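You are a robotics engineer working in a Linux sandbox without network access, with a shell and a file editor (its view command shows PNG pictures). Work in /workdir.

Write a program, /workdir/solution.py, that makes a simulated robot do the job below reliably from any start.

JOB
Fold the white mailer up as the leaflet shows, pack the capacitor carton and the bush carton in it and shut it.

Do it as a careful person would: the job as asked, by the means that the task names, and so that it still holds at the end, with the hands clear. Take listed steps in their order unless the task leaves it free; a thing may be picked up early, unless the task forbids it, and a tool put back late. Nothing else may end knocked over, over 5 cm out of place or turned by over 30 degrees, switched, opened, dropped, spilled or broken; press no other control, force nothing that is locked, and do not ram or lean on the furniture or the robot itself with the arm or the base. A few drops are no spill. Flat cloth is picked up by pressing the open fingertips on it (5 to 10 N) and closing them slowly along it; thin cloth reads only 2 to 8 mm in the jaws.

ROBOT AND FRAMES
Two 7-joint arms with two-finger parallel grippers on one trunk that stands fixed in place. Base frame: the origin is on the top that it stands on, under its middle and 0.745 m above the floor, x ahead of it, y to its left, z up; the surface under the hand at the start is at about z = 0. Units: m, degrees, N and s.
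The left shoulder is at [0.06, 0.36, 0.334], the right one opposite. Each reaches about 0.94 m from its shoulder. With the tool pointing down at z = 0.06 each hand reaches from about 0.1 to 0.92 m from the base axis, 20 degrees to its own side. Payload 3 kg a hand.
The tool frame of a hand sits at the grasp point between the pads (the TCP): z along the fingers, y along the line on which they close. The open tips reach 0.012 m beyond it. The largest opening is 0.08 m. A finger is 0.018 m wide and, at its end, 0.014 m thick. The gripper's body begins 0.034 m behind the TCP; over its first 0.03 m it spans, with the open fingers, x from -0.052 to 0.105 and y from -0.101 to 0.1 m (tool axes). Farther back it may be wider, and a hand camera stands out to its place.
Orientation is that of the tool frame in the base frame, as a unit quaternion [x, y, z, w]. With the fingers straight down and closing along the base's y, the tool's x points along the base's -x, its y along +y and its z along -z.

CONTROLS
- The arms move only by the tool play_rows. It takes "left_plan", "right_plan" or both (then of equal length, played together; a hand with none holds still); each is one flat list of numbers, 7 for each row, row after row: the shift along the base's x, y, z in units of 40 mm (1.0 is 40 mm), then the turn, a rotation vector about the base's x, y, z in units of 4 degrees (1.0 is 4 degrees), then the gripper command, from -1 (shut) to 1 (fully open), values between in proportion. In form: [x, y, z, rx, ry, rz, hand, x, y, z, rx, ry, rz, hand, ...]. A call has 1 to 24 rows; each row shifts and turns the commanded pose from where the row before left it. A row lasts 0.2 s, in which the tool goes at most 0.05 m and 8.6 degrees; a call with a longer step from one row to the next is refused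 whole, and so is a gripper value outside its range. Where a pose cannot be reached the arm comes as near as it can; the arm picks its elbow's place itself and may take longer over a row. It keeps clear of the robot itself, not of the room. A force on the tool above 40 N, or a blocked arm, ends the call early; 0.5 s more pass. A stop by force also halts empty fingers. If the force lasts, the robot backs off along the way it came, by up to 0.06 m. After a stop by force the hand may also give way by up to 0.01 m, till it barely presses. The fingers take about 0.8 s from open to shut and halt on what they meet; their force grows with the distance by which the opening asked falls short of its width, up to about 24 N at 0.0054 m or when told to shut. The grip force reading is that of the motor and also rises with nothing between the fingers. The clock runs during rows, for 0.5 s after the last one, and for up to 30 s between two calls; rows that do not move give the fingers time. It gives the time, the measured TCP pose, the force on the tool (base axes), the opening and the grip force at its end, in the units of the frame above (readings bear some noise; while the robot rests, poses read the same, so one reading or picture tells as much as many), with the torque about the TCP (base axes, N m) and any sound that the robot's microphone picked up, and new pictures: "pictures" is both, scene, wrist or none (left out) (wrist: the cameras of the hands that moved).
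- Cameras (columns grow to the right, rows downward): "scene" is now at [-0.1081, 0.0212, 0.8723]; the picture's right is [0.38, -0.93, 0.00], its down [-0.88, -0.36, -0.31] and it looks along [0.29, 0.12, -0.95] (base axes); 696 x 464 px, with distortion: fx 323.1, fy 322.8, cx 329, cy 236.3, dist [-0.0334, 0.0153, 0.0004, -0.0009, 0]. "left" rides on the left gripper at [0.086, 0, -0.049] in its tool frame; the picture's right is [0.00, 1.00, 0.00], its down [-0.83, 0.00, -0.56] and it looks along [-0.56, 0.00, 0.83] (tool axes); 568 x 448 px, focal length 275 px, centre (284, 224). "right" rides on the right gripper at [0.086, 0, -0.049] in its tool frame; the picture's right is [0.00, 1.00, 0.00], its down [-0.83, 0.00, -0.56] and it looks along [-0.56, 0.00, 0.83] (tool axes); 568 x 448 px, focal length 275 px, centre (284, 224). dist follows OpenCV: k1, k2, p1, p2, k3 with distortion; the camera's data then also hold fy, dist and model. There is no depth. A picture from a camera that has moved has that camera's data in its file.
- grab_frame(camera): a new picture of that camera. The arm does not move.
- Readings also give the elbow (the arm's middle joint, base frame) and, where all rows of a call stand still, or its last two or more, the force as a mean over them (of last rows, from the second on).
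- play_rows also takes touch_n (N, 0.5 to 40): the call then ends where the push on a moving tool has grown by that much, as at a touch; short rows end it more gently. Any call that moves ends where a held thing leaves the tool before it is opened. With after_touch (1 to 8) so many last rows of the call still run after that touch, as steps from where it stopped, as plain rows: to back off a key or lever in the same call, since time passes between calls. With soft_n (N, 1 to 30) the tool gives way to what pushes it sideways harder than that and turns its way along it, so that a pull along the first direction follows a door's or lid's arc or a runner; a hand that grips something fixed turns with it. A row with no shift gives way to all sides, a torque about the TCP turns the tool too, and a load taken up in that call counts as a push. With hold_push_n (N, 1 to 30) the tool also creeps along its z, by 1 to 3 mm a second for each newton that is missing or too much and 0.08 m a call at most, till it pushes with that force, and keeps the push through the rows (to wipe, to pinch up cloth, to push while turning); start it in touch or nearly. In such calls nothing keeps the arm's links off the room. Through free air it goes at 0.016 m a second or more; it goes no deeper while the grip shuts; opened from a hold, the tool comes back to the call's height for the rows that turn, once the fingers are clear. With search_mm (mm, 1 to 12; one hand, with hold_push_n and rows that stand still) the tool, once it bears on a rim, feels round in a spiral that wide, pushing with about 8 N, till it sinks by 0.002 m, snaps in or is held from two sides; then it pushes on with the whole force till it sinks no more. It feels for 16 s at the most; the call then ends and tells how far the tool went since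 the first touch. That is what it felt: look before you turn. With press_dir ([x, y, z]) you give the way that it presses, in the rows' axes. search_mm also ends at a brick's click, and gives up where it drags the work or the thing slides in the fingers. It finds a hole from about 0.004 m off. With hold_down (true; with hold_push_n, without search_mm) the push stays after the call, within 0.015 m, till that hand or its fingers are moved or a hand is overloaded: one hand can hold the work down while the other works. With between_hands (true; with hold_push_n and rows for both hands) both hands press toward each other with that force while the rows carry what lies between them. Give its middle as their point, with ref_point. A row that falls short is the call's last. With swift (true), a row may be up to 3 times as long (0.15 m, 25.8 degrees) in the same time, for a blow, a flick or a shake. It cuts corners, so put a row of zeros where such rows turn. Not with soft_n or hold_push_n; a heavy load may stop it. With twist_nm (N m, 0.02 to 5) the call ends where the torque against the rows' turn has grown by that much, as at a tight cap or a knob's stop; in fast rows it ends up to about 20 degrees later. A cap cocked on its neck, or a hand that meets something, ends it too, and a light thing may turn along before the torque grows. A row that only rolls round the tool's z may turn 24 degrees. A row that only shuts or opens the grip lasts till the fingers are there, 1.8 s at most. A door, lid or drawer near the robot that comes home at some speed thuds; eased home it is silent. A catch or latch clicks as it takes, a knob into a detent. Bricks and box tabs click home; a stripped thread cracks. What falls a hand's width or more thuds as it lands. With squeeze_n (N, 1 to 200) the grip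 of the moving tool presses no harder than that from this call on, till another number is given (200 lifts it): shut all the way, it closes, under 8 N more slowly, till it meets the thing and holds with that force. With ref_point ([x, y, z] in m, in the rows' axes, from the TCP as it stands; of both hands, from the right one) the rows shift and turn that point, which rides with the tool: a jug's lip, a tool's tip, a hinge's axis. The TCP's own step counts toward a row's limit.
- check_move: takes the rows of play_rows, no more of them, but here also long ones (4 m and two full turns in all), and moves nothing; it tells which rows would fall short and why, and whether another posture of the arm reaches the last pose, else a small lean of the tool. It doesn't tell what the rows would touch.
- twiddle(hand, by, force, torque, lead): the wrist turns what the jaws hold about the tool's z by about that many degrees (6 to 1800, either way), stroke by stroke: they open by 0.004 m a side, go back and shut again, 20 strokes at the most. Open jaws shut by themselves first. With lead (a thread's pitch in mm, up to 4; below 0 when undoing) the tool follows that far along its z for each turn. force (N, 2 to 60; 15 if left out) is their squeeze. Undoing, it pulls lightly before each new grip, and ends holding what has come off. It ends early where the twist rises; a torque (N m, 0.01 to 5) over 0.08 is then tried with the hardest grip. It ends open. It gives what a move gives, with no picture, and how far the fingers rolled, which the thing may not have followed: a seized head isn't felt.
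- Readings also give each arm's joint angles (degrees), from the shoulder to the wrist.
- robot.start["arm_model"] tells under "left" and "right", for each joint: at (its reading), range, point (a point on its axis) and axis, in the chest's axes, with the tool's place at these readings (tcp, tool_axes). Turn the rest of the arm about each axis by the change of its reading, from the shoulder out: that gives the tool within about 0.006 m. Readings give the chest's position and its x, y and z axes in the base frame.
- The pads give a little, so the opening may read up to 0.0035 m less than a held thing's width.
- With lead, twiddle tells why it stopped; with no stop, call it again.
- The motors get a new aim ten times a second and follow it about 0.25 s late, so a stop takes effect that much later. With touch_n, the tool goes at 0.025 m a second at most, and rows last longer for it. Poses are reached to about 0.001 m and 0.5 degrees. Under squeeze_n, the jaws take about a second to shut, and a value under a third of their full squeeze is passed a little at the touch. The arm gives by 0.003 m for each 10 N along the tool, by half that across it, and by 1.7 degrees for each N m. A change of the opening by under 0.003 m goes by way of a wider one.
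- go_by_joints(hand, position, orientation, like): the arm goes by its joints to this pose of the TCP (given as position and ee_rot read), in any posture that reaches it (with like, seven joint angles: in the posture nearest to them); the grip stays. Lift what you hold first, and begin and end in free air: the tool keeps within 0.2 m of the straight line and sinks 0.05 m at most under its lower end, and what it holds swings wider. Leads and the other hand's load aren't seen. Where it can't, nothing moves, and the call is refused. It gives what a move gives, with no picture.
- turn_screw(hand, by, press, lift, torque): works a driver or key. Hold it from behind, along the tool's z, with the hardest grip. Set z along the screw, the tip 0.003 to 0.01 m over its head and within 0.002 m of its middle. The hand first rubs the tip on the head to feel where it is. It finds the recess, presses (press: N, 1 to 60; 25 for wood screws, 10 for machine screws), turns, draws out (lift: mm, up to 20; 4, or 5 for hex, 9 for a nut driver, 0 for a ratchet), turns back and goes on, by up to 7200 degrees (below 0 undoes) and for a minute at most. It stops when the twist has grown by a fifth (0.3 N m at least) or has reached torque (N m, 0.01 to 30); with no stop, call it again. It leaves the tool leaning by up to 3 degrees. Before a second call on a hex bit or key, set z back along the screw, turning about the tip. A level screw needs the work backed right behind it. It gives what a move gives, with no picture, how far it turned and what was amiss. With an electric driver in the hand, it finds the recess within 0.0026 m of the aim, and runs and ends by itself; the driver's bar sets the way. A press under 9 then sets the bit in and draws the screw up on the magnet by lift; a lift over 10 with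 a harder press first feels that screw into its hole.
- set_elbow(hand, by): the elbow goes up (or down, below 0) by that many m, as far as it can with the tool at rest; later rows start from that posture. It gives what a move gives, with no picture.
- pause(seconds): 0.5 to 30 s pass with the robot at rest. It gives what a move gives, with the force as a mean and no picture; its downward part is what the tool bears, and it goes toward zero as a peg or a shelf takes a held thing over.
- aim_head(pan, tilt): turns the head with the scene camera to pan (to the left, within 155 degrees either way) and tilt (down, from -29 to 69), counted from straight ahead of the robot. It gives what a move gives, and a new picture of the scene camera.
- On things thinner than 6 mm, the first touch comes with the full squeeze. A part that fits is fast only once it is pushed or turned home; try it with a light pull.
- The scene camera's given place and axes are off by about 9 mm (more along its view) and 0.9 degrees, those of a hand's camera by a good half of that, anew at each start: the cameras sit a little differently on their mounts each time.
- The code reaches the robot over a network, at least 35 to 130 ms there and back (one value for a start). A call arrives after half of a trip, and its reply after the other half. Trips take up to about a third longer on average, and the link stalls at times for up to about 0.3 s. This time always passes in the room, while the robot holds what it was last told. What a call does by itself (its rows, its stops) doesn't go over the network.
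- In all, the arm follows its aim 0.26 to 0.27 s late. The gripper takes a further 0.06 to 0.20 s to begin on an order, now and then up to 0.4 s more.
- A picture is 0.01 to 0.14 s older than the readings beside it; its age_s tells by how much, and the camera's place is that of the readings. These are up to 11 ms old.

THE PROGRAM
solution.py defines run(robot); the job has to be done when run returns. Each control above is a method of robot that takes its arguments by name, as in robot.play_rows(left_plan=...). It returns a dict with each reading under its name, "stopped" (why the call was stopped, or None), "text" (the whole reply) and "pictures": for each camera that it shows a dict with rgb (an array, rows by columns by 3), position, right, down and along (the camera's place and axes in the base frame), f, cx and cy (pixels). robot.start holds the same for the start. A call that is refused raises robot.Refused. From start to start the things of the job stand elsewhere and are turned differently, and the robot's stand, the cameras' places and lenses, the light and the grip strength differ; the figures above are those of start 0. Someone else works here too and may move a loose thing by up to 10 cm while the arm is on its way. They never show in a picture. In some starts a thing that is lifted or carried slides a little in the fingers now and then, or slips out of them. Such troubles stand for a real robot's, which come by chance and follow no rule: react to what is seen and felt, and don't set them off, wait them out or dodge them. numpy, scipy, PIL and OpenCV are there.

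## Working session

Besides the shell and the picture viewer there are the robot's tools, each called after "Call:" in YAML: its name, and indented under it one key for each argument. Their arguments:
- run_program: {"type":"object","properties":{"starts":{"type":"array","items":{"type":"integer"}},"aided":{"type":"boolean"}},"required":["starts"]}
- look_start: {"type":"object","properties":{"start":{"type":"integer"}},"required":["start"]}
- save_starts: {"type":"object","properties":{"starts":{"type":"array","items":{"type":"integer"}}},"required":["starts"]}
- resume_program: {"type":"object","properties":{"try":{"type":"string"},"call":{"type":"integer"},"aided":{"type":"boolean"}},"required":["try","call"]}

Start 0 reads:
time_s: 0.0
left_position: [0.4382, 0.3486, 0.3437]
left_ee_rot: [0.0, 1.0, 0.0, 0.0]
left_ft_force: [-0.3, -0.9, 0.9]
left_wrist_torque: [-0.02, 0.01, -0.01]
left_width: 0.0797
left_finger_force: 0.0
left_joint angles: [2.1, -30.6, -0.4, 147.1, -0.2, 63.5, 1.9]
left_elbow: [-0.0289, 0.3628, 0.6465]
right_position: [0.4851, -0.0145, 0.303]
right_ee_rot: [0.0, 1.0, 0.0, 0.0]
right_ft_force: [-0.2, 0.2, -0.3]
right_wrist_torque: [-0.01, 0.0, 0.01]
right_width: 0.0799
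right_finger_force: 0.1
right_joint angles: [34.2, 1.7, 5.0, 120.9, -0.2, 57.4, 39.2]
right_elbow: [0.1307, -0.3015, 0.6446]
chest position: [-0.0, -0.0, 0.3341]
chest axes: [[1.0, 0.0, 0.0], [0.0, 1.0, 0.0], [0.0, 0.0, 1.0]]
head pan, tilt: [22.2, 71.7]
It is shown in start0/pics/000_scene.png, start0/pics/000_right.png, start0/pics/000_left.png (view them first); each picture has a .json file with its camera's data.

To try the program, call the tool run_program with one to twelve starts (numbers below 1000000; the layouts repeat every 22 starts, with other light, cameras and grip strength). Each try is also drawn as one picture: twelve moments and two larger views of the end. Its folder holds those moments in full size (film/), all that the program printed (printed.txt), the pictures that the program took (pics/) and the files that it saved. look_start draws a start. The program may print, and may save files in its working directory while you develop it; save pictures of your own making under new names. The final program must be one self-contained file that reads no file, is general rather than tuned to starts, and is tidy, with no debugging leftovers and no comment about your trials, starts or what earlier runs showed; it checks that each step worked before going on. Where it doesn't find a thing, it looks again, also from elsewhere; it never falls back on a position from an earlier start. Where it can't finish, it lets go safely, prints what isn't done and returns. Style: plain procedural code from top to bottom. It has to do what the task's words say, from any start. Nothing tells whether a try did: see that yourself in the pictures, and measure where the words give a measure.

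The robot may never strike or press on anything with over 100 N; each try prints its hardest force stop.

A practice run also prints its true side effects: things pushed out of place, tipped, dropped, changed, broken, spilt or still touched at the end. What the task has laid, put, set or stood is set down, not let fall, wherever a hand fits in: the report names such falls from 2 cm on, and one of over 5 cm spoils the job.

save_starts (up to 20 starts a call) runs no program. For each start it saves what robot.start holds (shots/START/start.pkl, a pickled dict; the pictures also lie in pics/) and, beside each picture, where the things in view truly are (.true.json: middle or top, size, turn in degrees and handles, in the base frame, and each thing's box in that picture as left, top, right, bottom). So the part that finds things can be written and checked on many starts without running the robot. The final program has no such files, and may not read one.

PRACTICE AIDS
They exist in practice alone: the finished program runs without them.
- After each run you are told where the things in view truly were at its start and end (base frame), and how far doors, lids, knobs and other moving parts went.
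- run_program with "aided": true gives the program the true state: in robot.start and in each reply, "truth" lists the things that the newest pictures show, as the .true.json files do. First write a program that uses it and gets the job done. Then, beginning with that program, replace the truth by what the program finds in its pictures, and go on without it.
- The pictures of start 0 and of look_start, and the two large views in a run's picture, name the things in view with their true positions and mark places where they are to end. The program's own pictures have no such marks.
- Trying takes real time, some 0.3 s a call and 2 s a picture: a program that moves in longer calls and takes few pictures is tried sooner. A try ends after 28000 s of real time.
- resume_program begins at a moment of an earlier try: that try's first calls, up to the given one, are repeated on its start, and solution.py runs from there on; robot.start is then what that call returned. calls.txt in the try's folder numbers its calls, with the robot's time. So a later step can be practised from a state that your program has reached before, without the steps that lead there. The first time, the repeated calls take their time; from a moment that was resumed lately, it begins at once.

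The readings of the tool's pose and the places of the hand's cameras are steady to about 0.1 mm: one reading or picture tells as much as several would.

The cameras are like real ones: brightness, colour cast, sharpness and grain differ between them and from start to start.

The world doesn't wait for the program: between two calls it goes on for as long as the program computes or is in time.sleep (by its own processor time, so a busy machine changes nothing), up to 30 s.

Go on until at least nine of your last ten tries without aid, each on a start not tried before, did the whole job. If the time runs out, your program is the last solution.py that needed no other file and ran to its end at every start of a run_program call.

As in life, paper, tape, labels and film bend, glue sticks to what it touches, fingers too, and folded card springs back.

```bash
cd /workdir && ls -laR . | head -50 && cat start0/pics/*.json
```

```text
.:
total 16
drwxr-xr-x  4 agent agent 4096 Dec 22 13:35 .
drwxr-xr-x 22 root  root  4096 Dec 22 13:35 ..
drwxr-xr-x  2 agent agent 4096 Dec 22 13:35 pics
drwxr-xr-x  3 agent agent 4096 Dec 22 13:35 start0

./pics:
total 8
drwxr-xr-x 2 agent agent 4096 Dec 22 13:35 .
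drwxr-xr-x 4 agent agent 4096 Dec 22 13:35 ..

./start0:
total 12
drwxr-xr-x 3 agent agent 4096 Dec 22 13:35 .
drwxr-xr-x 4 agent agent 4096 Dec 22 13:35 ..
drwxr-xr-x 2 agent agent 4096 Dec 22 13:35 pics

./start0/pics:
total 1032
drwxr-xr-x 2 agent agent   4096 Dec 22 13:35 .
drwxr-xr-x 3 agent agent   4096 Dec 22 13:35 ..
-rw-r--r-- 1 agent agent    190 Jan  1  1970 000_left.json
-rw-r--r-- 1 agent agent 293933 Jan  1  1970 000_left.png
-rw-r--r-- 1 agent agent    197 Jan  1  1970 000_right.json
-rw-r--r-- 1 agent agent 289995 Jan  1  1970 000_right.png
-rw-r--r-- 1 agent agent    276 Jan  1  1970 000_scene.json
-rw-r--r-- 1 agent agent 447541 Jan  1  1970 000_scene.png
{"position": [0.3525, 0.349, 0.3931], "right": [-0.0005, 1.0, 0.0007], "down": [0.827, -0.0, 0.5623], "along": [0.5623, 0.0009, -0.827], "f": 274.8, "cx": 284.0, "cy": 224.0, "age_s": 0.017}{"position": [0.3995, -0.0149, 0.3524], "right": [-0.0003, 1.0, 0.0006], "down": [0.8267, -0.0001, 0.5626], "along": [0.5626, 0.0007, -0.8267], "f": 274.8, "cx": 284.0, "cy": 224.0, "age_s": 0.026}{"position": [-0.1081, 0.0212, 0.8723], "right": [0.3776, -0.926, 0.0], "down": [-0.879, -0.3584, -0.3144], "along": [0.2911, 0.1187, -0.9493], "f": 323.1, "cx": 329.0, "cy": 236.3, "fy": 322.8, "dist": [-0.0334, 0.0153, 0.0004, -0.0009, 0], "model": "radial", "age_s": 0.028}
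```

View /workdir/start0/pics/000_scene.png

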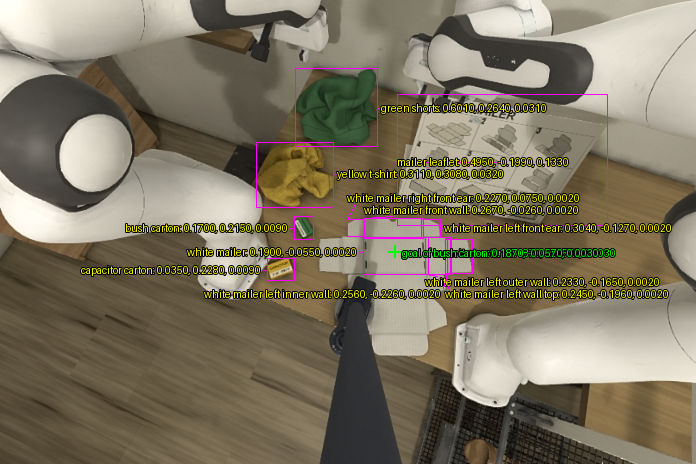

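View /workdir/start0/pics/000_right.png

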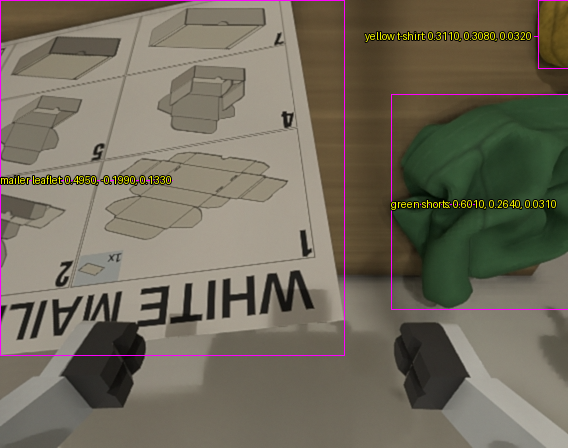

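View /workdir/start0/pics/000_left.png

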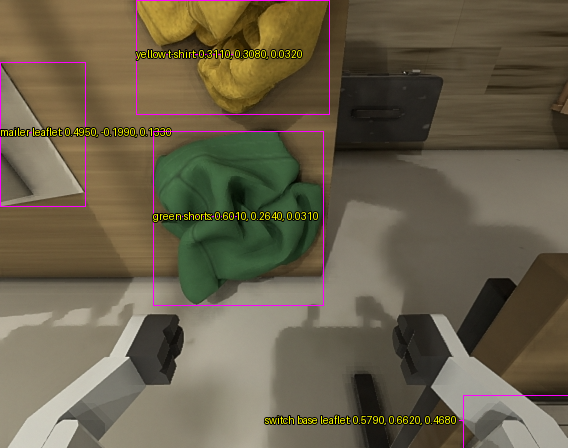

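Call:
save_starts:
  starts: [0,1,2,3,4,5,6,7,8,9,10]

```text
shots/0: start.pkl, pics/000_scene.true.json, pics/000_right.true.json, pics/000_left.true.json
shots/1: start.pkl, pics/000_scene.true.json, pics/000_right.true.json, pics/000_left.true.json
shots/2: start.pkl, pics/000_scene.true.json, pics/000_right.true.json, pics/000_left.true.json
shots/3: start.pkl, pics/000_scene.true.json, pics/000_right.true.json, pics/000_left.true.json
shots/4: start.pkl, pics/000_scene.true.json, pics/000_right.true.json, pics/000_left.true.json
shots/5: start.pkl, pics/000_scene.true.json, pics/000_right.true.json, pics/000_left.true.json
shots/6: start.pkl, pics/000_scene.true.json, pics/000_right.true.json, pics/000_left.true.json
shots/7: start.pkl, pics/000_scene.true.json, pics/000_right.true.json, pics/000_left.true.json
shots/8: start.pkl, pics/000_scene.true.json, pics/000_right.true.json, pics/000_left.true.json
shots/9: start.pkl, pics/000_scene.true.json, pics/000_right.true.json, pics/000_left.true.json
shots/10: start.pkl, pics/000_scene.true.json, pics/000_right.true.json, pics/000_left.true.json
```

```bash
cd /workdir && nproc && free -g && python3 -c "import sys; print(sys.version)" && pip list 2>/dev/null
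```

```text
2
               total        used        free      shared  buff/cache   available
Mem:               3           0           3           0           0           3
Swap:              0           0           0
3.13.15 (main, Aug  5 2026, 12:25:43) [GCC 15.3.0]
```

Call:
save_starts:
  starts: [11,12,13,14,15,16,17,18,19,20,21]

```text
shots/11: start.pkl, pics/000_scene.true.json, pics/000_right.true.json, pics/000_left.true.json
shots/12: start.pkl, pics/000_scene.true.json, pics/000_right.true.json, pics/000_left.true.json
shots/13: start.pkl, pics/000_scene.true.json, pics/000_right.true.json, pics/000_left.true.json
shots/14: start.pkl, pics/000_scene.true.json, pics/000_right.true.json, pics/000_left.true.json
shots/15: start.pkl, pics/000_scene.true.json, pics/000_right.true.json, pics/000_left.true.json
shots/16: start.pkl, pics/000_scene.true.json, pics/000_right.true.json, pics/000_left.true.json
shots/17: start.pkl, pics/000_scene.true.json, pics/000_right.true.json, pics/000_left.true.json
shots/18: start.pkl, pics/000_scene.true.json, pics/000_right.true.json, pics/000_left.true.json
shots/19: start.pkl, pics/000_scene.true.json, pics/000_right.true.json, pics/000_left.true.json
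shots/20: start.pkl, pics/000_scene.true.json, pics/000_right.true.json, pics/000_left.true.json
shots/21: start.pkl, pics/000_scene.true.json, pics/000_right.true.json, pics/000_left.true.json
```

```bash
cd /workdir && ls -R shots/0 && python3 -c "
import json
for t in json.load(open('shots/0/pics/000_scene.true.json')): print(t)
"; cat shots/0/pics/000_scene.true.json | head -c 6000; python3 -c "
import pickle
s=pickle.load(open('shots/0/start.pkl','rb'))
for k,v in s.items():
    if k!='pictures': print(k, v)
print({k:{kk:(vv if kk!='rgb' else vv.shape) for kk,vv in v.items()} for k,v in s['pictures'].items()})
"; python3 -c "
import numpy, scipy, cv2, PIL
print(numpy.__version__, scipy.__version__, cv2.__version__, PIL.__version__)
import importlib
for m in ['matplotlib','mujoco','numba','skimage','torch','shapely']:
    print(m, importlib.util.find_spec(m))
"; which gcc g++ clang
```

```text
shots/0:
pics
start.pkl

shots/0/pics:
000_left.json
000_left.png
000_left.true.json
000_right.json
000_right.png
000_right.true.json
000_scene.json
000_scene.png
000_scene.true.json
time_s
things
{"time_s": 0.0, "things": [{"name": "white mailer", "centre": [0.19, -0.055, 0.002], "size": [0.176, 0.105, 0.003], "yaw": 111.0, "tilt": 0, "foot_top_z": [0.0, 0.003], "box": [363, 237, 428, 274]}, {"name": "capacitor carton", "centre": [0.035, 0.228, 0.009], "size": [0.062, 0.04, 0.018], "yaw": -47.0, "tilt": 0, "foot_top_z": [0.0, 0.018], "box": [267, 258, 294, 280]}, {"name": "white mailer inside", "top": [0.187, -0.057, 0.003], "size": [0.132, 0.078], "yaw": 111.0}, {"name": "bush carton", "centre": [0.17, 0.215, 0.009], "size": [0.055, 0.036, 0.017], "yaw": -129.0, "tilt": 0, "foot_top_z": [0.0, 0.017], "box": [294, 216, 313, 239]}, {"name": "mailer leaflet", "centre": [0.495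, -0.199, 0.133], "size": [0.42, 0.193, 0.265], "yaw": -80.0, "tilt": 0, "foot_top_z": [0.0, 0.265], "box": [397, 94, 607, 225]}, {"name": "yellow t-shirt", "centre": [0.311, 0.308, 0.032], "corners": [[0.212, 0.336, 0.02], [0.321, 0.183, 0.005], [0.433, 0.287, 0.01], [0.266, 0.397, 0.044]], "top_z": 0.092, "own_corners": [[0.29, 0.365, 0.001], [0.337, 0.315, 0.001], [0.301, 0.202, 0.004], [0.275, 0.28, 0.001]], "lies_open": 0.18, "neck": [0.278, 0.293, 0.059], "box": [256, 142, 333, 207]}, {"name": "switch base leaflet", "centre": [0.579, 0.662, 0.468], "size": [0.42, 0.193, 0.265], "yaw": -90.0, "tilt": 0, "foot_top_z": [0.335, 0.6]}, {"name": "green shorts", "centre": [0.601, 0.264, 0.031], "corners": [[0.461, 0.337, 0.006], [0.503, 0.155, 0.002], [0.716, 0.193, 0.067], [0.668, 0.381, 0.021]], "top_z": 0.11, "own_corners": [[0.638, 0.233, 0.001], [0.675, 0.33, 0.002], [0.484, 0.33, 0.002], [0.559, 0.211, 0.002]], "lies_open": 0.22, "neck": [0.5, 0.178, 0.001], "box": [295, 68, 377, 146]}, {"name": "white mailer left front ear", "centre": [0.304, -0.127, 0.002], "handles": [[0.307, -0.145, 0.002]], "moves": "turns", "axis": [-0.93, -0.36, 0.0], "pivot": [0.298, -0.105, 0.002], "now": -0.0, "shut_open": [90.0, 0.0], "box": [421, 219, 440, 237]}, {"name": "white mailer front wall", "centre": [0.267, -0.026, 0.002], "moves": "turns", "axis": [0.36, -0.93, 0.0], "pivot": [0.239, -0.036, 0.002], "now": 0.0, "shut_open": [90.0, 0.0], "box": [364, 218, 423, 238]}, {"name": "white mailer right front ear", "centre": [0.227, 0.075, 0.002], "handles": [[0.217, 0.09, 0.002]], "moves": "turns", "axis": [0.93, 0.36, 0.0], "pivot": [0.237, 0.054, 0.002], "now": -0.0, "shut_open": [90.0, 0.0], "box": [347, 219, 364, 236]}, {"name": "white mailer left outer wall", "centre": [0.233, -0.165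, 0.002], "moves": "turns", "axis": [-0.93, -0.36, 0.0], "pivot": [0.222, -0.137, 0.002], "now": -0.0, "shut_open": [90.0, 0.0], "box": [425, 237, 450, 274]}, {"name": "white mailer left wall top", "centre": [0.245, -0.196, 0.002], "moves": "turns", "axis": [-0.93, -0.36, 0.0], "pivot": [0.243, -0.193, 0.002], "now": 0.0, "shut_open": [90.0, 0.0], "box": [445, 239, 451, 273]}, {"name": "white mailer left inner wall", "centre": [0.256, -0.226, 0.002], "handles": [[0.264, -0.246, 0.002]], "moves": "turns", "axis": [-0.93, -0.36, 0.0], "pivot": [0.246, -0.199, 0.002], "now": 0.0, "shut_open": [90.0, 0.0], "box": [447, 239, 472, 273]}]}stopped None
text time_s: 0.0
left_position: [0.4382, 0.3486, 0.3437]
left_ee_rot: [0.0, 1.0, 0.0, 0.0]
left_ft_force: [-0.3, -0.9, 0.9]
left_wrist_torque: [-0.02, 0.01, -0.01]
left_width: 0.0797
left_finger_force: 0.0
left_joint angles: [2.1, -30.6, -0.4, 147.1, -0.2, 63.5, 1.9]
left_elbow: [-0.0289, 0.3628, 0.6465]
right_position: [0.4851, -0.0145, 0.303]
right_ee_rot: [0.0, 1.0, 0.0, 0.0]
right_ft_force: [-0.2, 0.2, -0.3]
right_wrist_torque: [-0.01, 0.0, 0.01]
right_width: 0.0799
right_finger_force: 0.1
right_joint angles: [34.2, 1.7, 5.0, 120.9, -0.2, 57.4, 39.2]
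right_elbow: [0.1307, -0.3015, 0.6446]
chest position: [-0.0, -0.0, 0.3341]
chest axes: [[1.0, 0.0, 0.0], [0.0, 1.0, 0.0], [0.0, 0.0, 1.0]]
head pan, tilt: [22.2, 71.7]
time_s 0.0
left_position [0.4382, 0.3486, 0.3437]
left_ee_rot [0.0, 1.0, 0.0, 0.0]
left_ft_force [-0.3, -0.9, 0.9]
left_wrist_torque [-0.02, 0.01, -0.01]
left_width 0.0797
left_finger_force 0.0
left_joint angles [2.1, -30.6, -0.4, 147.1, -0.2, 63.5, 1.9]
left_elbow [-0.0289, 0.3628, 0.6465]
right_position [0.4851, -0.0145, 0.303]
right_ee_rot [0.0, 1.0, 0.0, 0.0]
right_ft_force [-0.2, 0.2, -0.3]
right_wrist_torque [-0.01, 0.0, 0.01]
right_width 0.0799
right_finger_force 0.1
right_joint angles [34.2, 1.7, 5.0, 120.9, -0.2, 57.4, 39.2]
right_elbow [0.1307, -0.3015, 0.6446]
chest position [-0.0, -0.0, 0.3341]
chest axes [[1.0, 0.0, 0.0], [0.0, 1.0, 0.0], [0.0, 0.0, 1.0]]
head pan, tilt [22.2, 71.7]
arm_model {'left': {'at': [2.14, -30.61, -0.38, 147.1, -0.21, 63.51, 1.91], 'range': [[-164.0, 164.0], [-99.0, 99.0], [-164.0, 164.0], [6.0, 174.0], [-164.0, 164.0], [-33.0, 179.0], [-209.0, 119.0]], 'point': [[0.06, 0.36, 0.0], [0.06, 0.36, 0.0], [-0.1008, 0.366, 0.272], [-0.0298, 0.3639, 0.314], [0.3505, 0.3515, 0.2165], [0.3505, 0.3515, 0.2165], [0.4384, 0.3486, 0.1095]], 'axis': [[0.0, 0.0, -1.0], [0.0373, 0.9993, 0.0], [0.5088, -0.019, -0.8607], [0.0316, 0.9995, -0.0033], [-0.8945, 0.0298, 0.4462], [0.0333, 0.9994, 0.0], [0.0001, 0.0, 1.0]], 'slides': [False, False, False, False, False, False, False], 'tcp': [0.4384, 0.3486, 0.0095], 'tool_axes': [[-1.0, 0.0001, 0.0001], [0.0001, 1.0, 0.0], [-0.0001, 0.0, -1.0]]}, 'right': {'at': [34.18, 1.69, 4.97, 120.91, -0.18, 57.41, 39.24], 'range': [[-164.0, 164.0], [-99.0, 99.0], [-164.0, 164.0], [6.0, 174.0], [-164.0, 164.0], [-33.0, 179.0], [-209.0, 119.0]], 'point':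 [[0.06, -0.36, 0.0], [0.06, -0.36, 0.0], [0.0677, -0.3548, 0.3159], [0.1316, -0.3027, 0.3135], [0.4168, -0.0701, 0.1762], [0.4168, -0.0701, 0.1762], [0.4849, -0.0144, 0.0692]], 'axis': [[0.0, 0.0, 1.0], [-0.5618, 0.8273, 0.0], [0.0243, 0.0165, 0.9996], [-0.6314, 0.7755, 0.0025], [0.6525, 0.533, -0.5386], [-0.6326, 0.7745, 0.0], [0.0001, 0.0, -1.0]], 'slides': [False, False, False, False, False, False, False], 'tcp': [0.4849, -0.0144, -0.0308], 'tool_axes': [[-1.0, -0.0001, -0.0001], [-0.0001, 1.0, 0.0], [0.0001, 0.0, -1.0]]}}
{'scene': {'position': array([-0.1081,  0.0212,  0.8723]), 'right': array([ 0.3776, -0.926 ,  0.    ]), 'down': array([-0.879 , -0.3584, -0.3144]), 'along': array([ 0.2911,  0.1187, -0.9493]), 'f': 323.1, 'cx': 329.0, 'cy': 236.3, 'fy': 322.8, 'dist': array([-0.0334,  0.0153,  0.0004, -0.0009,  0.    ]), 'model': 'radial', 'age_s': 0.028, 'rgb': (464, 696, 3)}, 'right': {'position': array([ 0.3995, -0.0149,  0.3524]), 'right': array([-3.e-04,  1.e+00,  6.e-04]), 'down': array([ 8.267e-01, -1.000e-04,  5.626e-01]), 'along': array([ 5.626e-01,  7.000e-04, -8.267e-01]), 'f': 274.8, 'cx': 284.0, 'cy': 224.0, 'age_s': 0.026, 'rgb': (448, 568, 3)}, 'left': {'position': array([0.3525, 0.349 , 0.3931]), 'right': array([-5.e-04,  1.e+00,  7.e-04]), 'down': array([ 0.827 , -0.    ,  0.5623]), 'along': array([ 0.5623,  0.0009, -0.827 ]), 'f': 274.8, 'cx': 284.0, 'cy': 224.0, 'age_s': 0.017, 'rgb': (448, 568, 3)}}
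2.3.5 1.16.1 4.12.0 12.3.0
matplotlib None
numba None
skimage None
torch None
shapely Nonewhich: no gcc in (/usr/local/sbin:/usr/local/bin:/usr/sbin:/usr/bin:/sbin:/bin)
which: no g++ in (/usr/local/sbin:/usr/local/bin:/usr/sbin:/usr/bin:/sbin:/bin)
which: no clang in (/usr/local/sbin:/usr/local/bin:/usr/sbin:/usr/bin:/sbin:/bin)
```

```bash
cd /workdir && python3 -c "
import json,pickle
for i in range(22):
    s=pickle.load(open(f'shots/{i}/start.pkl','rb'))
    d={}
    for c in ['scene','left','right']:
        for t in json.load(open(f'shots/{i}/pics/000_{c}.true.json'))['things']: d[t['name']]=t
    print('---',i, s['head pan, tilt'], s['left_position'], s['right_position'], s['chest position'], s['pictures']['scene']['position'])
    for n,t in d.items():
        if 'moves' in t and 'white mailer' in n: continue
        print('   ',n,t.get('centre',t.get('top')),t.get('size'),t.get('yaw'))
"
python3 -c "
from PIL import Image
for k in range(4):
    W=Image.new('RGB',(696*2,464*3))
    for j in range(6):
        i=k*6+j
        if i<22: W.paste(Image.open(f'/workdir/shots/{i}/pics/000_scene.png'),((j%2)*696,(j//2)*464))
    W.save(f'/workdir/pics/m{k}.png')
"
```

```text
--- 0 [22.2, 71.7] [0.4382, 0.3486, 0.3437] [0.4851, -0.0145, 0.303] [-0.0, -0.0, 0.3341] [-0.1081  0.0212  0.8723]
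    white mailer [0.19, -0.055, 0.002] [0.176, 0.105, 0.003] 111.0
    capacitor carton [0.035, 0.228, 0.009] [0.062, 0.04, 0.018] -47.0
    white mailer inside [0.187, -0.057, 0.003] [0.132, 0.078] 111.0
    bush carton [0.17, 0.215, 0.009] [0.055, 0.036, 0.017] -129.0
    mailer leaflet [0.495, -0.199, 0.133] [0.42, 0.193, 0.265] -80.0
    yellow t-shirt [0.311, 0.308, 0.032] None None
    switch base leaflet [0.579, 0.662, 0.468] [0.42, 0.193, 0.265] -90.0
    green shorts [0.601, 0.264, 0.031] None None
--- 1 [-31.6, 56.9] [0.484, -0.0325, 0.2366] [0.0685, -0.7797, 0.2831] [0.0001, 0.0, 0.3341] [-0.0943 -0.0404  0.8896]
    white mailer [0.283, -0.33, 0.002] [0.176, 0.105, 0.003] 123.0
    capacitor carton [0.134, -0.583, 0.009] [0.062, 0.04, 0.018] -54.0
    white mailer inside [0.28, -0.332, 0.003] [0.132, 0.078] 123.0
    bush carton [0.171, -0.707, 0.009] [0.055, 0.036, 0.017] 13.0
    yellow t-shirt [0.039, -0.758, 0.032] None None
    green shorts [-0.251, -0.714, 0.031] None None
--- 2 [-47.9, 58.4] [0.5352, -0.0263, 0.3011] [0.0686, -0.7798, 0.2403] [-0.0001, -0.0, 0.3342] [-0.1096 -0.0558  0.8876]
    white mailer [0.25, -0.258, 0.002] [0.176, 0.105, 0.003] 125.0
    capacitor carton [0.358, -0.537, 0.009] [0.062, 0.04, 0.018] 131.0
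    white mailer inside [0.247, -0.26, 0.003] [0.132, 0.078] 125.0
    bush carton [0.259, -0.539, 0.009] [0.055, 0.036, 0.017] -61.0
    yellow t-shirt [0.039, -0.658, 0.032] None None
    switch base leaflet [-0.229, -1.012, 0.468] [0.42, 0.193, 0.265] 90.0
    green shorts [-0.251, -0.614, 0.031] None None
--- 3 [-30.7, 67.5] [0.6368, 0.2641, 0.2944] [0.6013, -0.2637, 0.3294] [0.0, -0.0001, 0.334] [-0.1063 -0.0319  0.8766]
    white mailer [0.186, -0.077, 0.002] [0.176, 0.105, 0.003] 162.0
    capacitor carton [0.096, 0.127, 0.009] [0.062, 0.04, 0.018] 58.0
    white mailer inside [0.185, -0.08, 0.003] [0.132, 0.078] 162.0
    bush carton [0.183, 0.126, 0.009] [0.055, 0.036, 0.017] 136.0
    green shorts [0.601, 0.264, 0.031] None None
    mailer leaflet [0.519, -0.118, 0.133] [0.42, 0.193, 0.265] -93.0
    yellow t-shirt [0.311, 0.308, 0.032] None None
    switch base leaflet [0.579, 0.662, 0.468] [0.42, 0.193, 0.265] -90.0
--- 4 [20.5, 65.2] [0.4479, 0.336, 0.3193] [0.512, -0.1165, 0.305] [-0.0001, -0.0001, 0.3343] [-0.0983  0.023   0.8792]
    white mailer [0.132, -0.086, 0.002] [0.176, 0.105, 0.003] -89.0
    capacitor carton [0.167, 0.244, 0.009] [0.062, 0.04, 0.018] -69.0
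    white mailer inside [0.136, -0.086, 0.003] [0.132, 0.078] -89.0
    bush carton [0.21, 0.151, 0.009] [0.055, 0.036, 0.017] -71.0
    mailer leaflet [0.519, -0.132, 0.133] [0.42, 0.193, 0.265] -108.0
    yellow t-shirt [0.311, 0.308, 0.032] None None
    green shorts [0.601, 0.264, 0.031] None None
--- 5 [21.1, 71.7] [0.3806, 0.4104, 0.2396] [0.481, 0.0649, 0.2706] [0.0001, 0.0002, 0.3341] [-0.1078  0.0201  0.8723]
    white mailer [0.169, -0.024, 0.002] [0.176, 0.105, 0.003] 159.0
    capacitor carton [0.013, 0.199, 0.009] [0.062, 0.04, 0.018] -82.0
    white mailer inside [0.168, -0.028, 0.003] [0.132, 0.078] 159.0
    bush carton [0.138, 0.209, 0.009] [0.055, 0.036, 0.017] 47.0
    yellow t-shirt [0.311, 0.308, 0.032] None None
    mailer leaflet [0.483, -0.14, 0.133] [0.42, 0.193, 0.265] -103.0
    green shorts [0.601, 0.265, 0.031] None None
    switch base leaflet [0.578, 0.662, 0.468] [0.42, 0.193, 0.265] -90.0
--- 6 [5.2, 71.2] [0.5705, 0.1909, 0.2783] [0.49, -0.2272, 0.2708] [0.0, 0.0001, 0.3339] [-0.1035  0.0051  0.8728]
    white mailer [0.195, -0.129, 0.002] [0.176, 0.105, 0.003] 145.0
    capacitor carton [0.13, 0.21, 0.009] [0.062, 0.04, 0.018] 10.0
    white mailer inside [0.193, -0.133, 0.003] [0.132, 0.078] 145.0
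    bush carton [0.024, 0.174, 0.009] [0.055, 0.036, 0.017] 154.0
    mailer leaflet [0.501, -0.177, 0.133] [0.42, 0.193, 0.265] -89.0
    green shorts [0.601, 0.265, 0.031] None None
    yellow t-shirt [0.311, 0.308, 0.032] None None
--- 7 [-48.1, 55.6] [0.5278, -0.0301, 0.3021] [0.0687, -0.7799, 0.3113] [-0.0001, 0.0001, 0.3338] [-0.1074 -0.0586  0.8913]
    white mailer [0.199, -0.273, 0.002] [0.176, 0.105, 0.003] 80.0
    capacitor carton [0.285, -0.654, 0.009] [0.062, 0.04, 0.018] 165.0
    white mailer inside [0.195, -0.273, 0.003] [0.132, 0.078] 80.0
    bush carton [0.132, -0.67, 0.009] [0.055, 0.036, 0.017] 44.0
    yellow t-shirt [-0.011, -0.708, 0.032] None None
--- 8 [-30.4, 63.9] [0.6439, -0.0583, 0.2876] [0.3712, -0.4697, 0.2955] [0.0001, -0.0, 0.334] [-0.1016 -0.0343  0.8807]
    white mailer [0.209, -0.199, 0.002] [0.176, 0.105, 0.003] 100.0
    capacitor carton [0.313, -0.525, 0.009] [0.062, 0.04, 0.018] -157.0
    white mailer inside [0.205, -0.2, 0.003] [0.132, 0.078] 100.0
    bush carton [0.312, -0.661, 0.009] [0.055, 0.036, 0.017] -179.0
--- 9 [-53.2, 66.0] [0.5751, -0.0439, 0.2395] [0.0687, -0.7798, 0.3] [-0.0, 0.0002, 0.3338] [-0.1213 -0.0517  0.8782]
    white mailer [0.198, -0.287, 0.002] [0.176, 0.105, 0.003] 93.0
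    capacitor carton [0.329, -0.519, 0.009] [0.062, 0.04, 0.018] 109.0
    white mailer inside [0.194, -0.287, 0.003] [0.132, 0.078] 93.0
    bush carton [0.195, -0.678, 0.009] [0.055, 0.036, 0.017] -143.0
    yellow t-shirt [0.039, -0.658, 0.032] None None
    switch base leaflet [-0.229, -1.012, 0.468] [0.42, 0.193, 0.265] 90.0
    green shorts [-0.251, -0.614, 0.031] None None
--- 10 [-33.1, 63.1] [0.5243, -0.1036, 0.263] [0.4206, -0.4496, 0.3424] [-0.0, 0.0001, 0.3339] [-0.1023 -0.0376  0.8817]
    white mailer [0.234, -0.22, 0.002] [0.176, 0.105, 0.003] 116.0
    capacitor carton [0.28, -0.698, 0.009] [0.062, 0.04, 0.018] -171.0
    white mailer inside [0.231, -0.222, 0.003] [0.132, 0.078] 116.0
    bush carton [0.238, -0.57, 0.009] [0.055, 0.036, 0.017] -155.0
--- 11 [-56.0, 68.8] [0.5367, -0.0924, 0.3034] [0.0684, -0.7797, 0.3435] [-0.0, 0.0002, 0.3338] [-0.1262 -0.0502  0.8753]
    white mailer [0.244, -0.288, 0.002] [0.176, 0.105, 0.003] 32.0
    capacitor carton [0.289, -0.556, 0.009] [0.062, 0.04, 0.018] 143.0
    white mailer inside [0.242, -0.285, 0.003] [0.132, 0.078] 32.0
    bush carton [0.2, -0.568, 0.009] [0.055, 0.036, 0.017] -174.0
    yellow t-shirt [0.089, -0.708, 0.032] None None
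    switch base leaflet [-0.179, -1.062, 0.468] [0.42, 0.193, 0.265] 90.0
    green shorts [-0.201, -0.664, 0.031] None None
--- 12 [-37.9, 62.7] [0.5553, -0.0715, 0.3233] [0.0689, -0.7798, 0.2635] [-0.0, 0.0001, 0.334] [-0.1053 -0.0426  0.8821]
    white mailer [0.208, -0.271, 0.002] [0.176, 0.105, 0.003] 65.0
    capacitor carton [0.236, -0.744, 0.009] [0.062, 0.04, 0.018] -161.0
    white mailer inside [0.204, -0.27, 0.003] [0.132, 0.078] 65.0
    bush carton [0.184, -0.593, 0.009] [0.055, 0.036, 0.017] -166.0
    yellow t-shirt [-0.011, -0.708, 0.032] None None
--- 13 [-64.8, 64.0] [0.4844, -0.027, 0.2748] [0.0688, -0.7798, 0.2537] [0.0, 0.0001, 0.334] [-0.1312 -0.0611  0.8807]
    white mailer [0.221, -0.276, 0.002] [0.176, 0.105, 0.003] 61.0
    capacitor carton [0.145, -0.562, 0.009] [0.062, 0.04, 0.018] 86.0
    white mailer inside [0.218, -0.274, 0.003] [0.132, 0.078] 61.0
    bush carton [0.279, -0.517, 0.009] [0.055, 0.036, 0.017] -139.0
    yellow t-shirt [-0.011, -0.708, 0.032] None None
    green shorts [-0.301, -0.664, 0.031] None None
--- 14 [-39.4, 49.1] [0.5363, -0.0618, 0.2993] [0.0686, -0.7797, 0.2371] [0.0, 0.0002, 0.334] [-0.0933 -0.0547  0.9007]
    white mailer [0.283, -0.33, 0.002] [0.176, 0.105, 0.003] 83.0
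    capacitor carton [0.321, -0.609, 0.009] [0.062, 0.04, 0.018] -71.0
    white mailer inside [0.279, -0.329, 0.003] [0.132, 0.078] 83.0
    bush carton [0.257, -0.694, 0.009] [0.055, 0.036, 0.017] -164.0
    yellow t-shirt [0.039, -0.758, 0.032] None None
    green shorts [-0.251, -0.714, 0.031] None None
--- 15 [-36.1, 62.4] [0.5741, -0.0497, 0.258] [0.3827, -0.4134, 0.3311] [-0.0001, -0.0002, 0.3339] [-0.1037 -0.0411  0.8825]
    white mailer [0.279, -0.248, 0.002] [0.176, 0.105, 0.003] 66.0
    capacitor carton [0.313, -0.474, 0.009] [0.062, 0.04, 0.018] 36.0
    white mailer inside [0.276, -0.246, 0.003] [0.132, 0.078] 66.0
    bush carton [0.214, -0.675, 0.009] [0.055, 0.036, 0.017] 173.0
--- 16 [22.8, 71.6] [0.3499, 0.3362, 0.2911] [0.5426, 0.0204, 0.2715] [-0.0, 0.0001, 0.3338] [-0.1083  0.0216  0.8723]
    white mailer [0.184, -0.014, 0.002] [0.176, 0.105, 0.003] -166.0
    capacitor carton [0.056, 0.179, 0.009] [0.062, 0.04, 0.018] 145.0
    white mailer inside [0.185, -0.018, 0.003] [0.132, 0.078] -166.0
    bush carton [0.14, 0.196, 0.009] [0.055, 0.036, 0.017] 85.0
    mailer leaflet [0.496, -0.129, 0.133] [0.42, 0.193, 0.265] -96.0
    yellow t-shirt [0.311, 0.308, 0.032] None None
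    green shorts [0.601, 0.265, 0.031] None None
--- 17 [-53.3, 63.2] [0.5521, -0.0881, 0.3037] [0.0687, -0.7799, 0.3432] [0.0002, -0.0001, 0.3339] [-0.1189 -0.055   0.8815]
    white mailer [0.231, -0.269, 0.002] [0.176, 0.105, 0.003] 119.0
    capacitor carton [0.282, -0.594, 0.009] [0.062, 0.04, 0.018] 35.0
    white mailer inside [0.228, -0.27, 0.003] [0.132, 0.078] 119.0
    bush carton [0.251, -0.683, 0.009] [0.055, 0.036, 0.017] 106.0
    yellow t-shirt [-0.011, -0.708, 0.032] None None
    switch base leaflet [-0.279, -1.062, 0.468] [0.42, 0.193, 0.265] 90.0
--- 18 [-39.4, 61.2] [0.4847, -0.0051, 0.261] [0.0688, -0.7798, 0.2606] [0.0002, 0.0001, 0.334] [-0.1048 -0.0453  0.8839]
    white mailer [0.211, -0.292, 0.002] [0.176, 0.105, 0.003] 78.0
    capacitor carton [0.172, -0.611, 0.009] [0.062, 0.04, 0.018] -172.0
    white mailer inside [0.207, -0.292, 0.003] [0.132, 0.078] 78.0
    bush carton [0.182, -0.751, 0.009] [0.055, 0.036, 0.017] -14.0
    yellow t-shirt [-0.011, -0.708, 0.032] None None
    patterned pencil case [0.746, 0.217, -0.017] [0.072, 0.095, 0.056] -90.0
--- 19 [5.2, 62.5] [0.5251, 0.2641, 0.2454] [0.5213, -0.1651, 0.3158] [0.0, -0.0, 0.3342] [-0.0906  0.0063  0.8824]
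    white mailer [0.183, -0.098, 0.002] [0.176, 0.105, 0.003] 132.0
    capacitor carton [0.038, 0.157, 0.009] [0.062, 0.04, 0.018] -174.0
    white mailer inside [0.18, -0.101, 0.003] [0.132, 0.078] 132.0
    bush carton [0.143, 0.163, 0.009] [0.055, 0.036, 0.017] 113.0
    green shorts [0.601, 0.265, 0.031] None None
    mailer leaflet [0.501, -0.194, 0.133] [0.42, 0.193, 0.265] -78.0
    yellow t-shirt [0.311, 0.308, 0.032] None None
    switch base leaflet [0.578, 0.662, 0.468] [0.42, 0.193, 0.265] -90.0
--- 20 [-40.0, 58.7] [0.6198, -0.1174, 0.2572] [0.0686, -0.7798, 0.2325] [0.0, -0.0001, 0.3341] [-0.1028 -0.048   0.8872]
    white mailer [0.292, -0.315, 0.002] [0.176, 0.105, 0.003] 105.0
    capacitor carton [0.239, -0.62, 0.009] [0.062, 0.04, 0.018] -25.0
    white mailer inside [0.288, -0.316, 0.003] [0.132, 0.078] 105.0
    bush carton [0.384, -0.581, 0.009] [0.055, 0.036, 0.017] -111.0
    yellow t-shirt [0.089, -0.708, 0.032] None None
    green shorts [-0.201, -0.665, 0.031] None None
    switch base leaflet [-0.179, -1.062, 0.468] [0.42, 0.193, 0.265] 90.0
--- 21 [-5.9, 71.7] [0.4767, 0.3344, 0.3054] [0.6625, -0.1588, 0.3259] [-0.0, 0.0, 0.334] [-0.1018 -0.006   0.8651]
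    white mailer [0.212, -0.083, 0.002] [0.176, 0.105, 0.003] 146.0
    capacitor carton [0.122, 0.206, 0.009] [0.062, 0.04, 0.018] -121.0
    white mailer inside [0.21, -0.086, 0.003] [0.132, 0.078] 146.0
    bush carton [0.025, 0.169, 0.009] [0.055, 0.036, 0.017] 49.0
    mailer leaflet [0.537, -0.131, 0.133] [0.42, 0.193, 0.265] -100.0
    green shorts [0.601, 0.265, 0.031] None None
    yellow t-shirt [0.311, 0.308, 0.032] None None
    switch base leaflet [0.578, 0.662, 0.468] [0.42, 0.193, 0.265] -90.0
```

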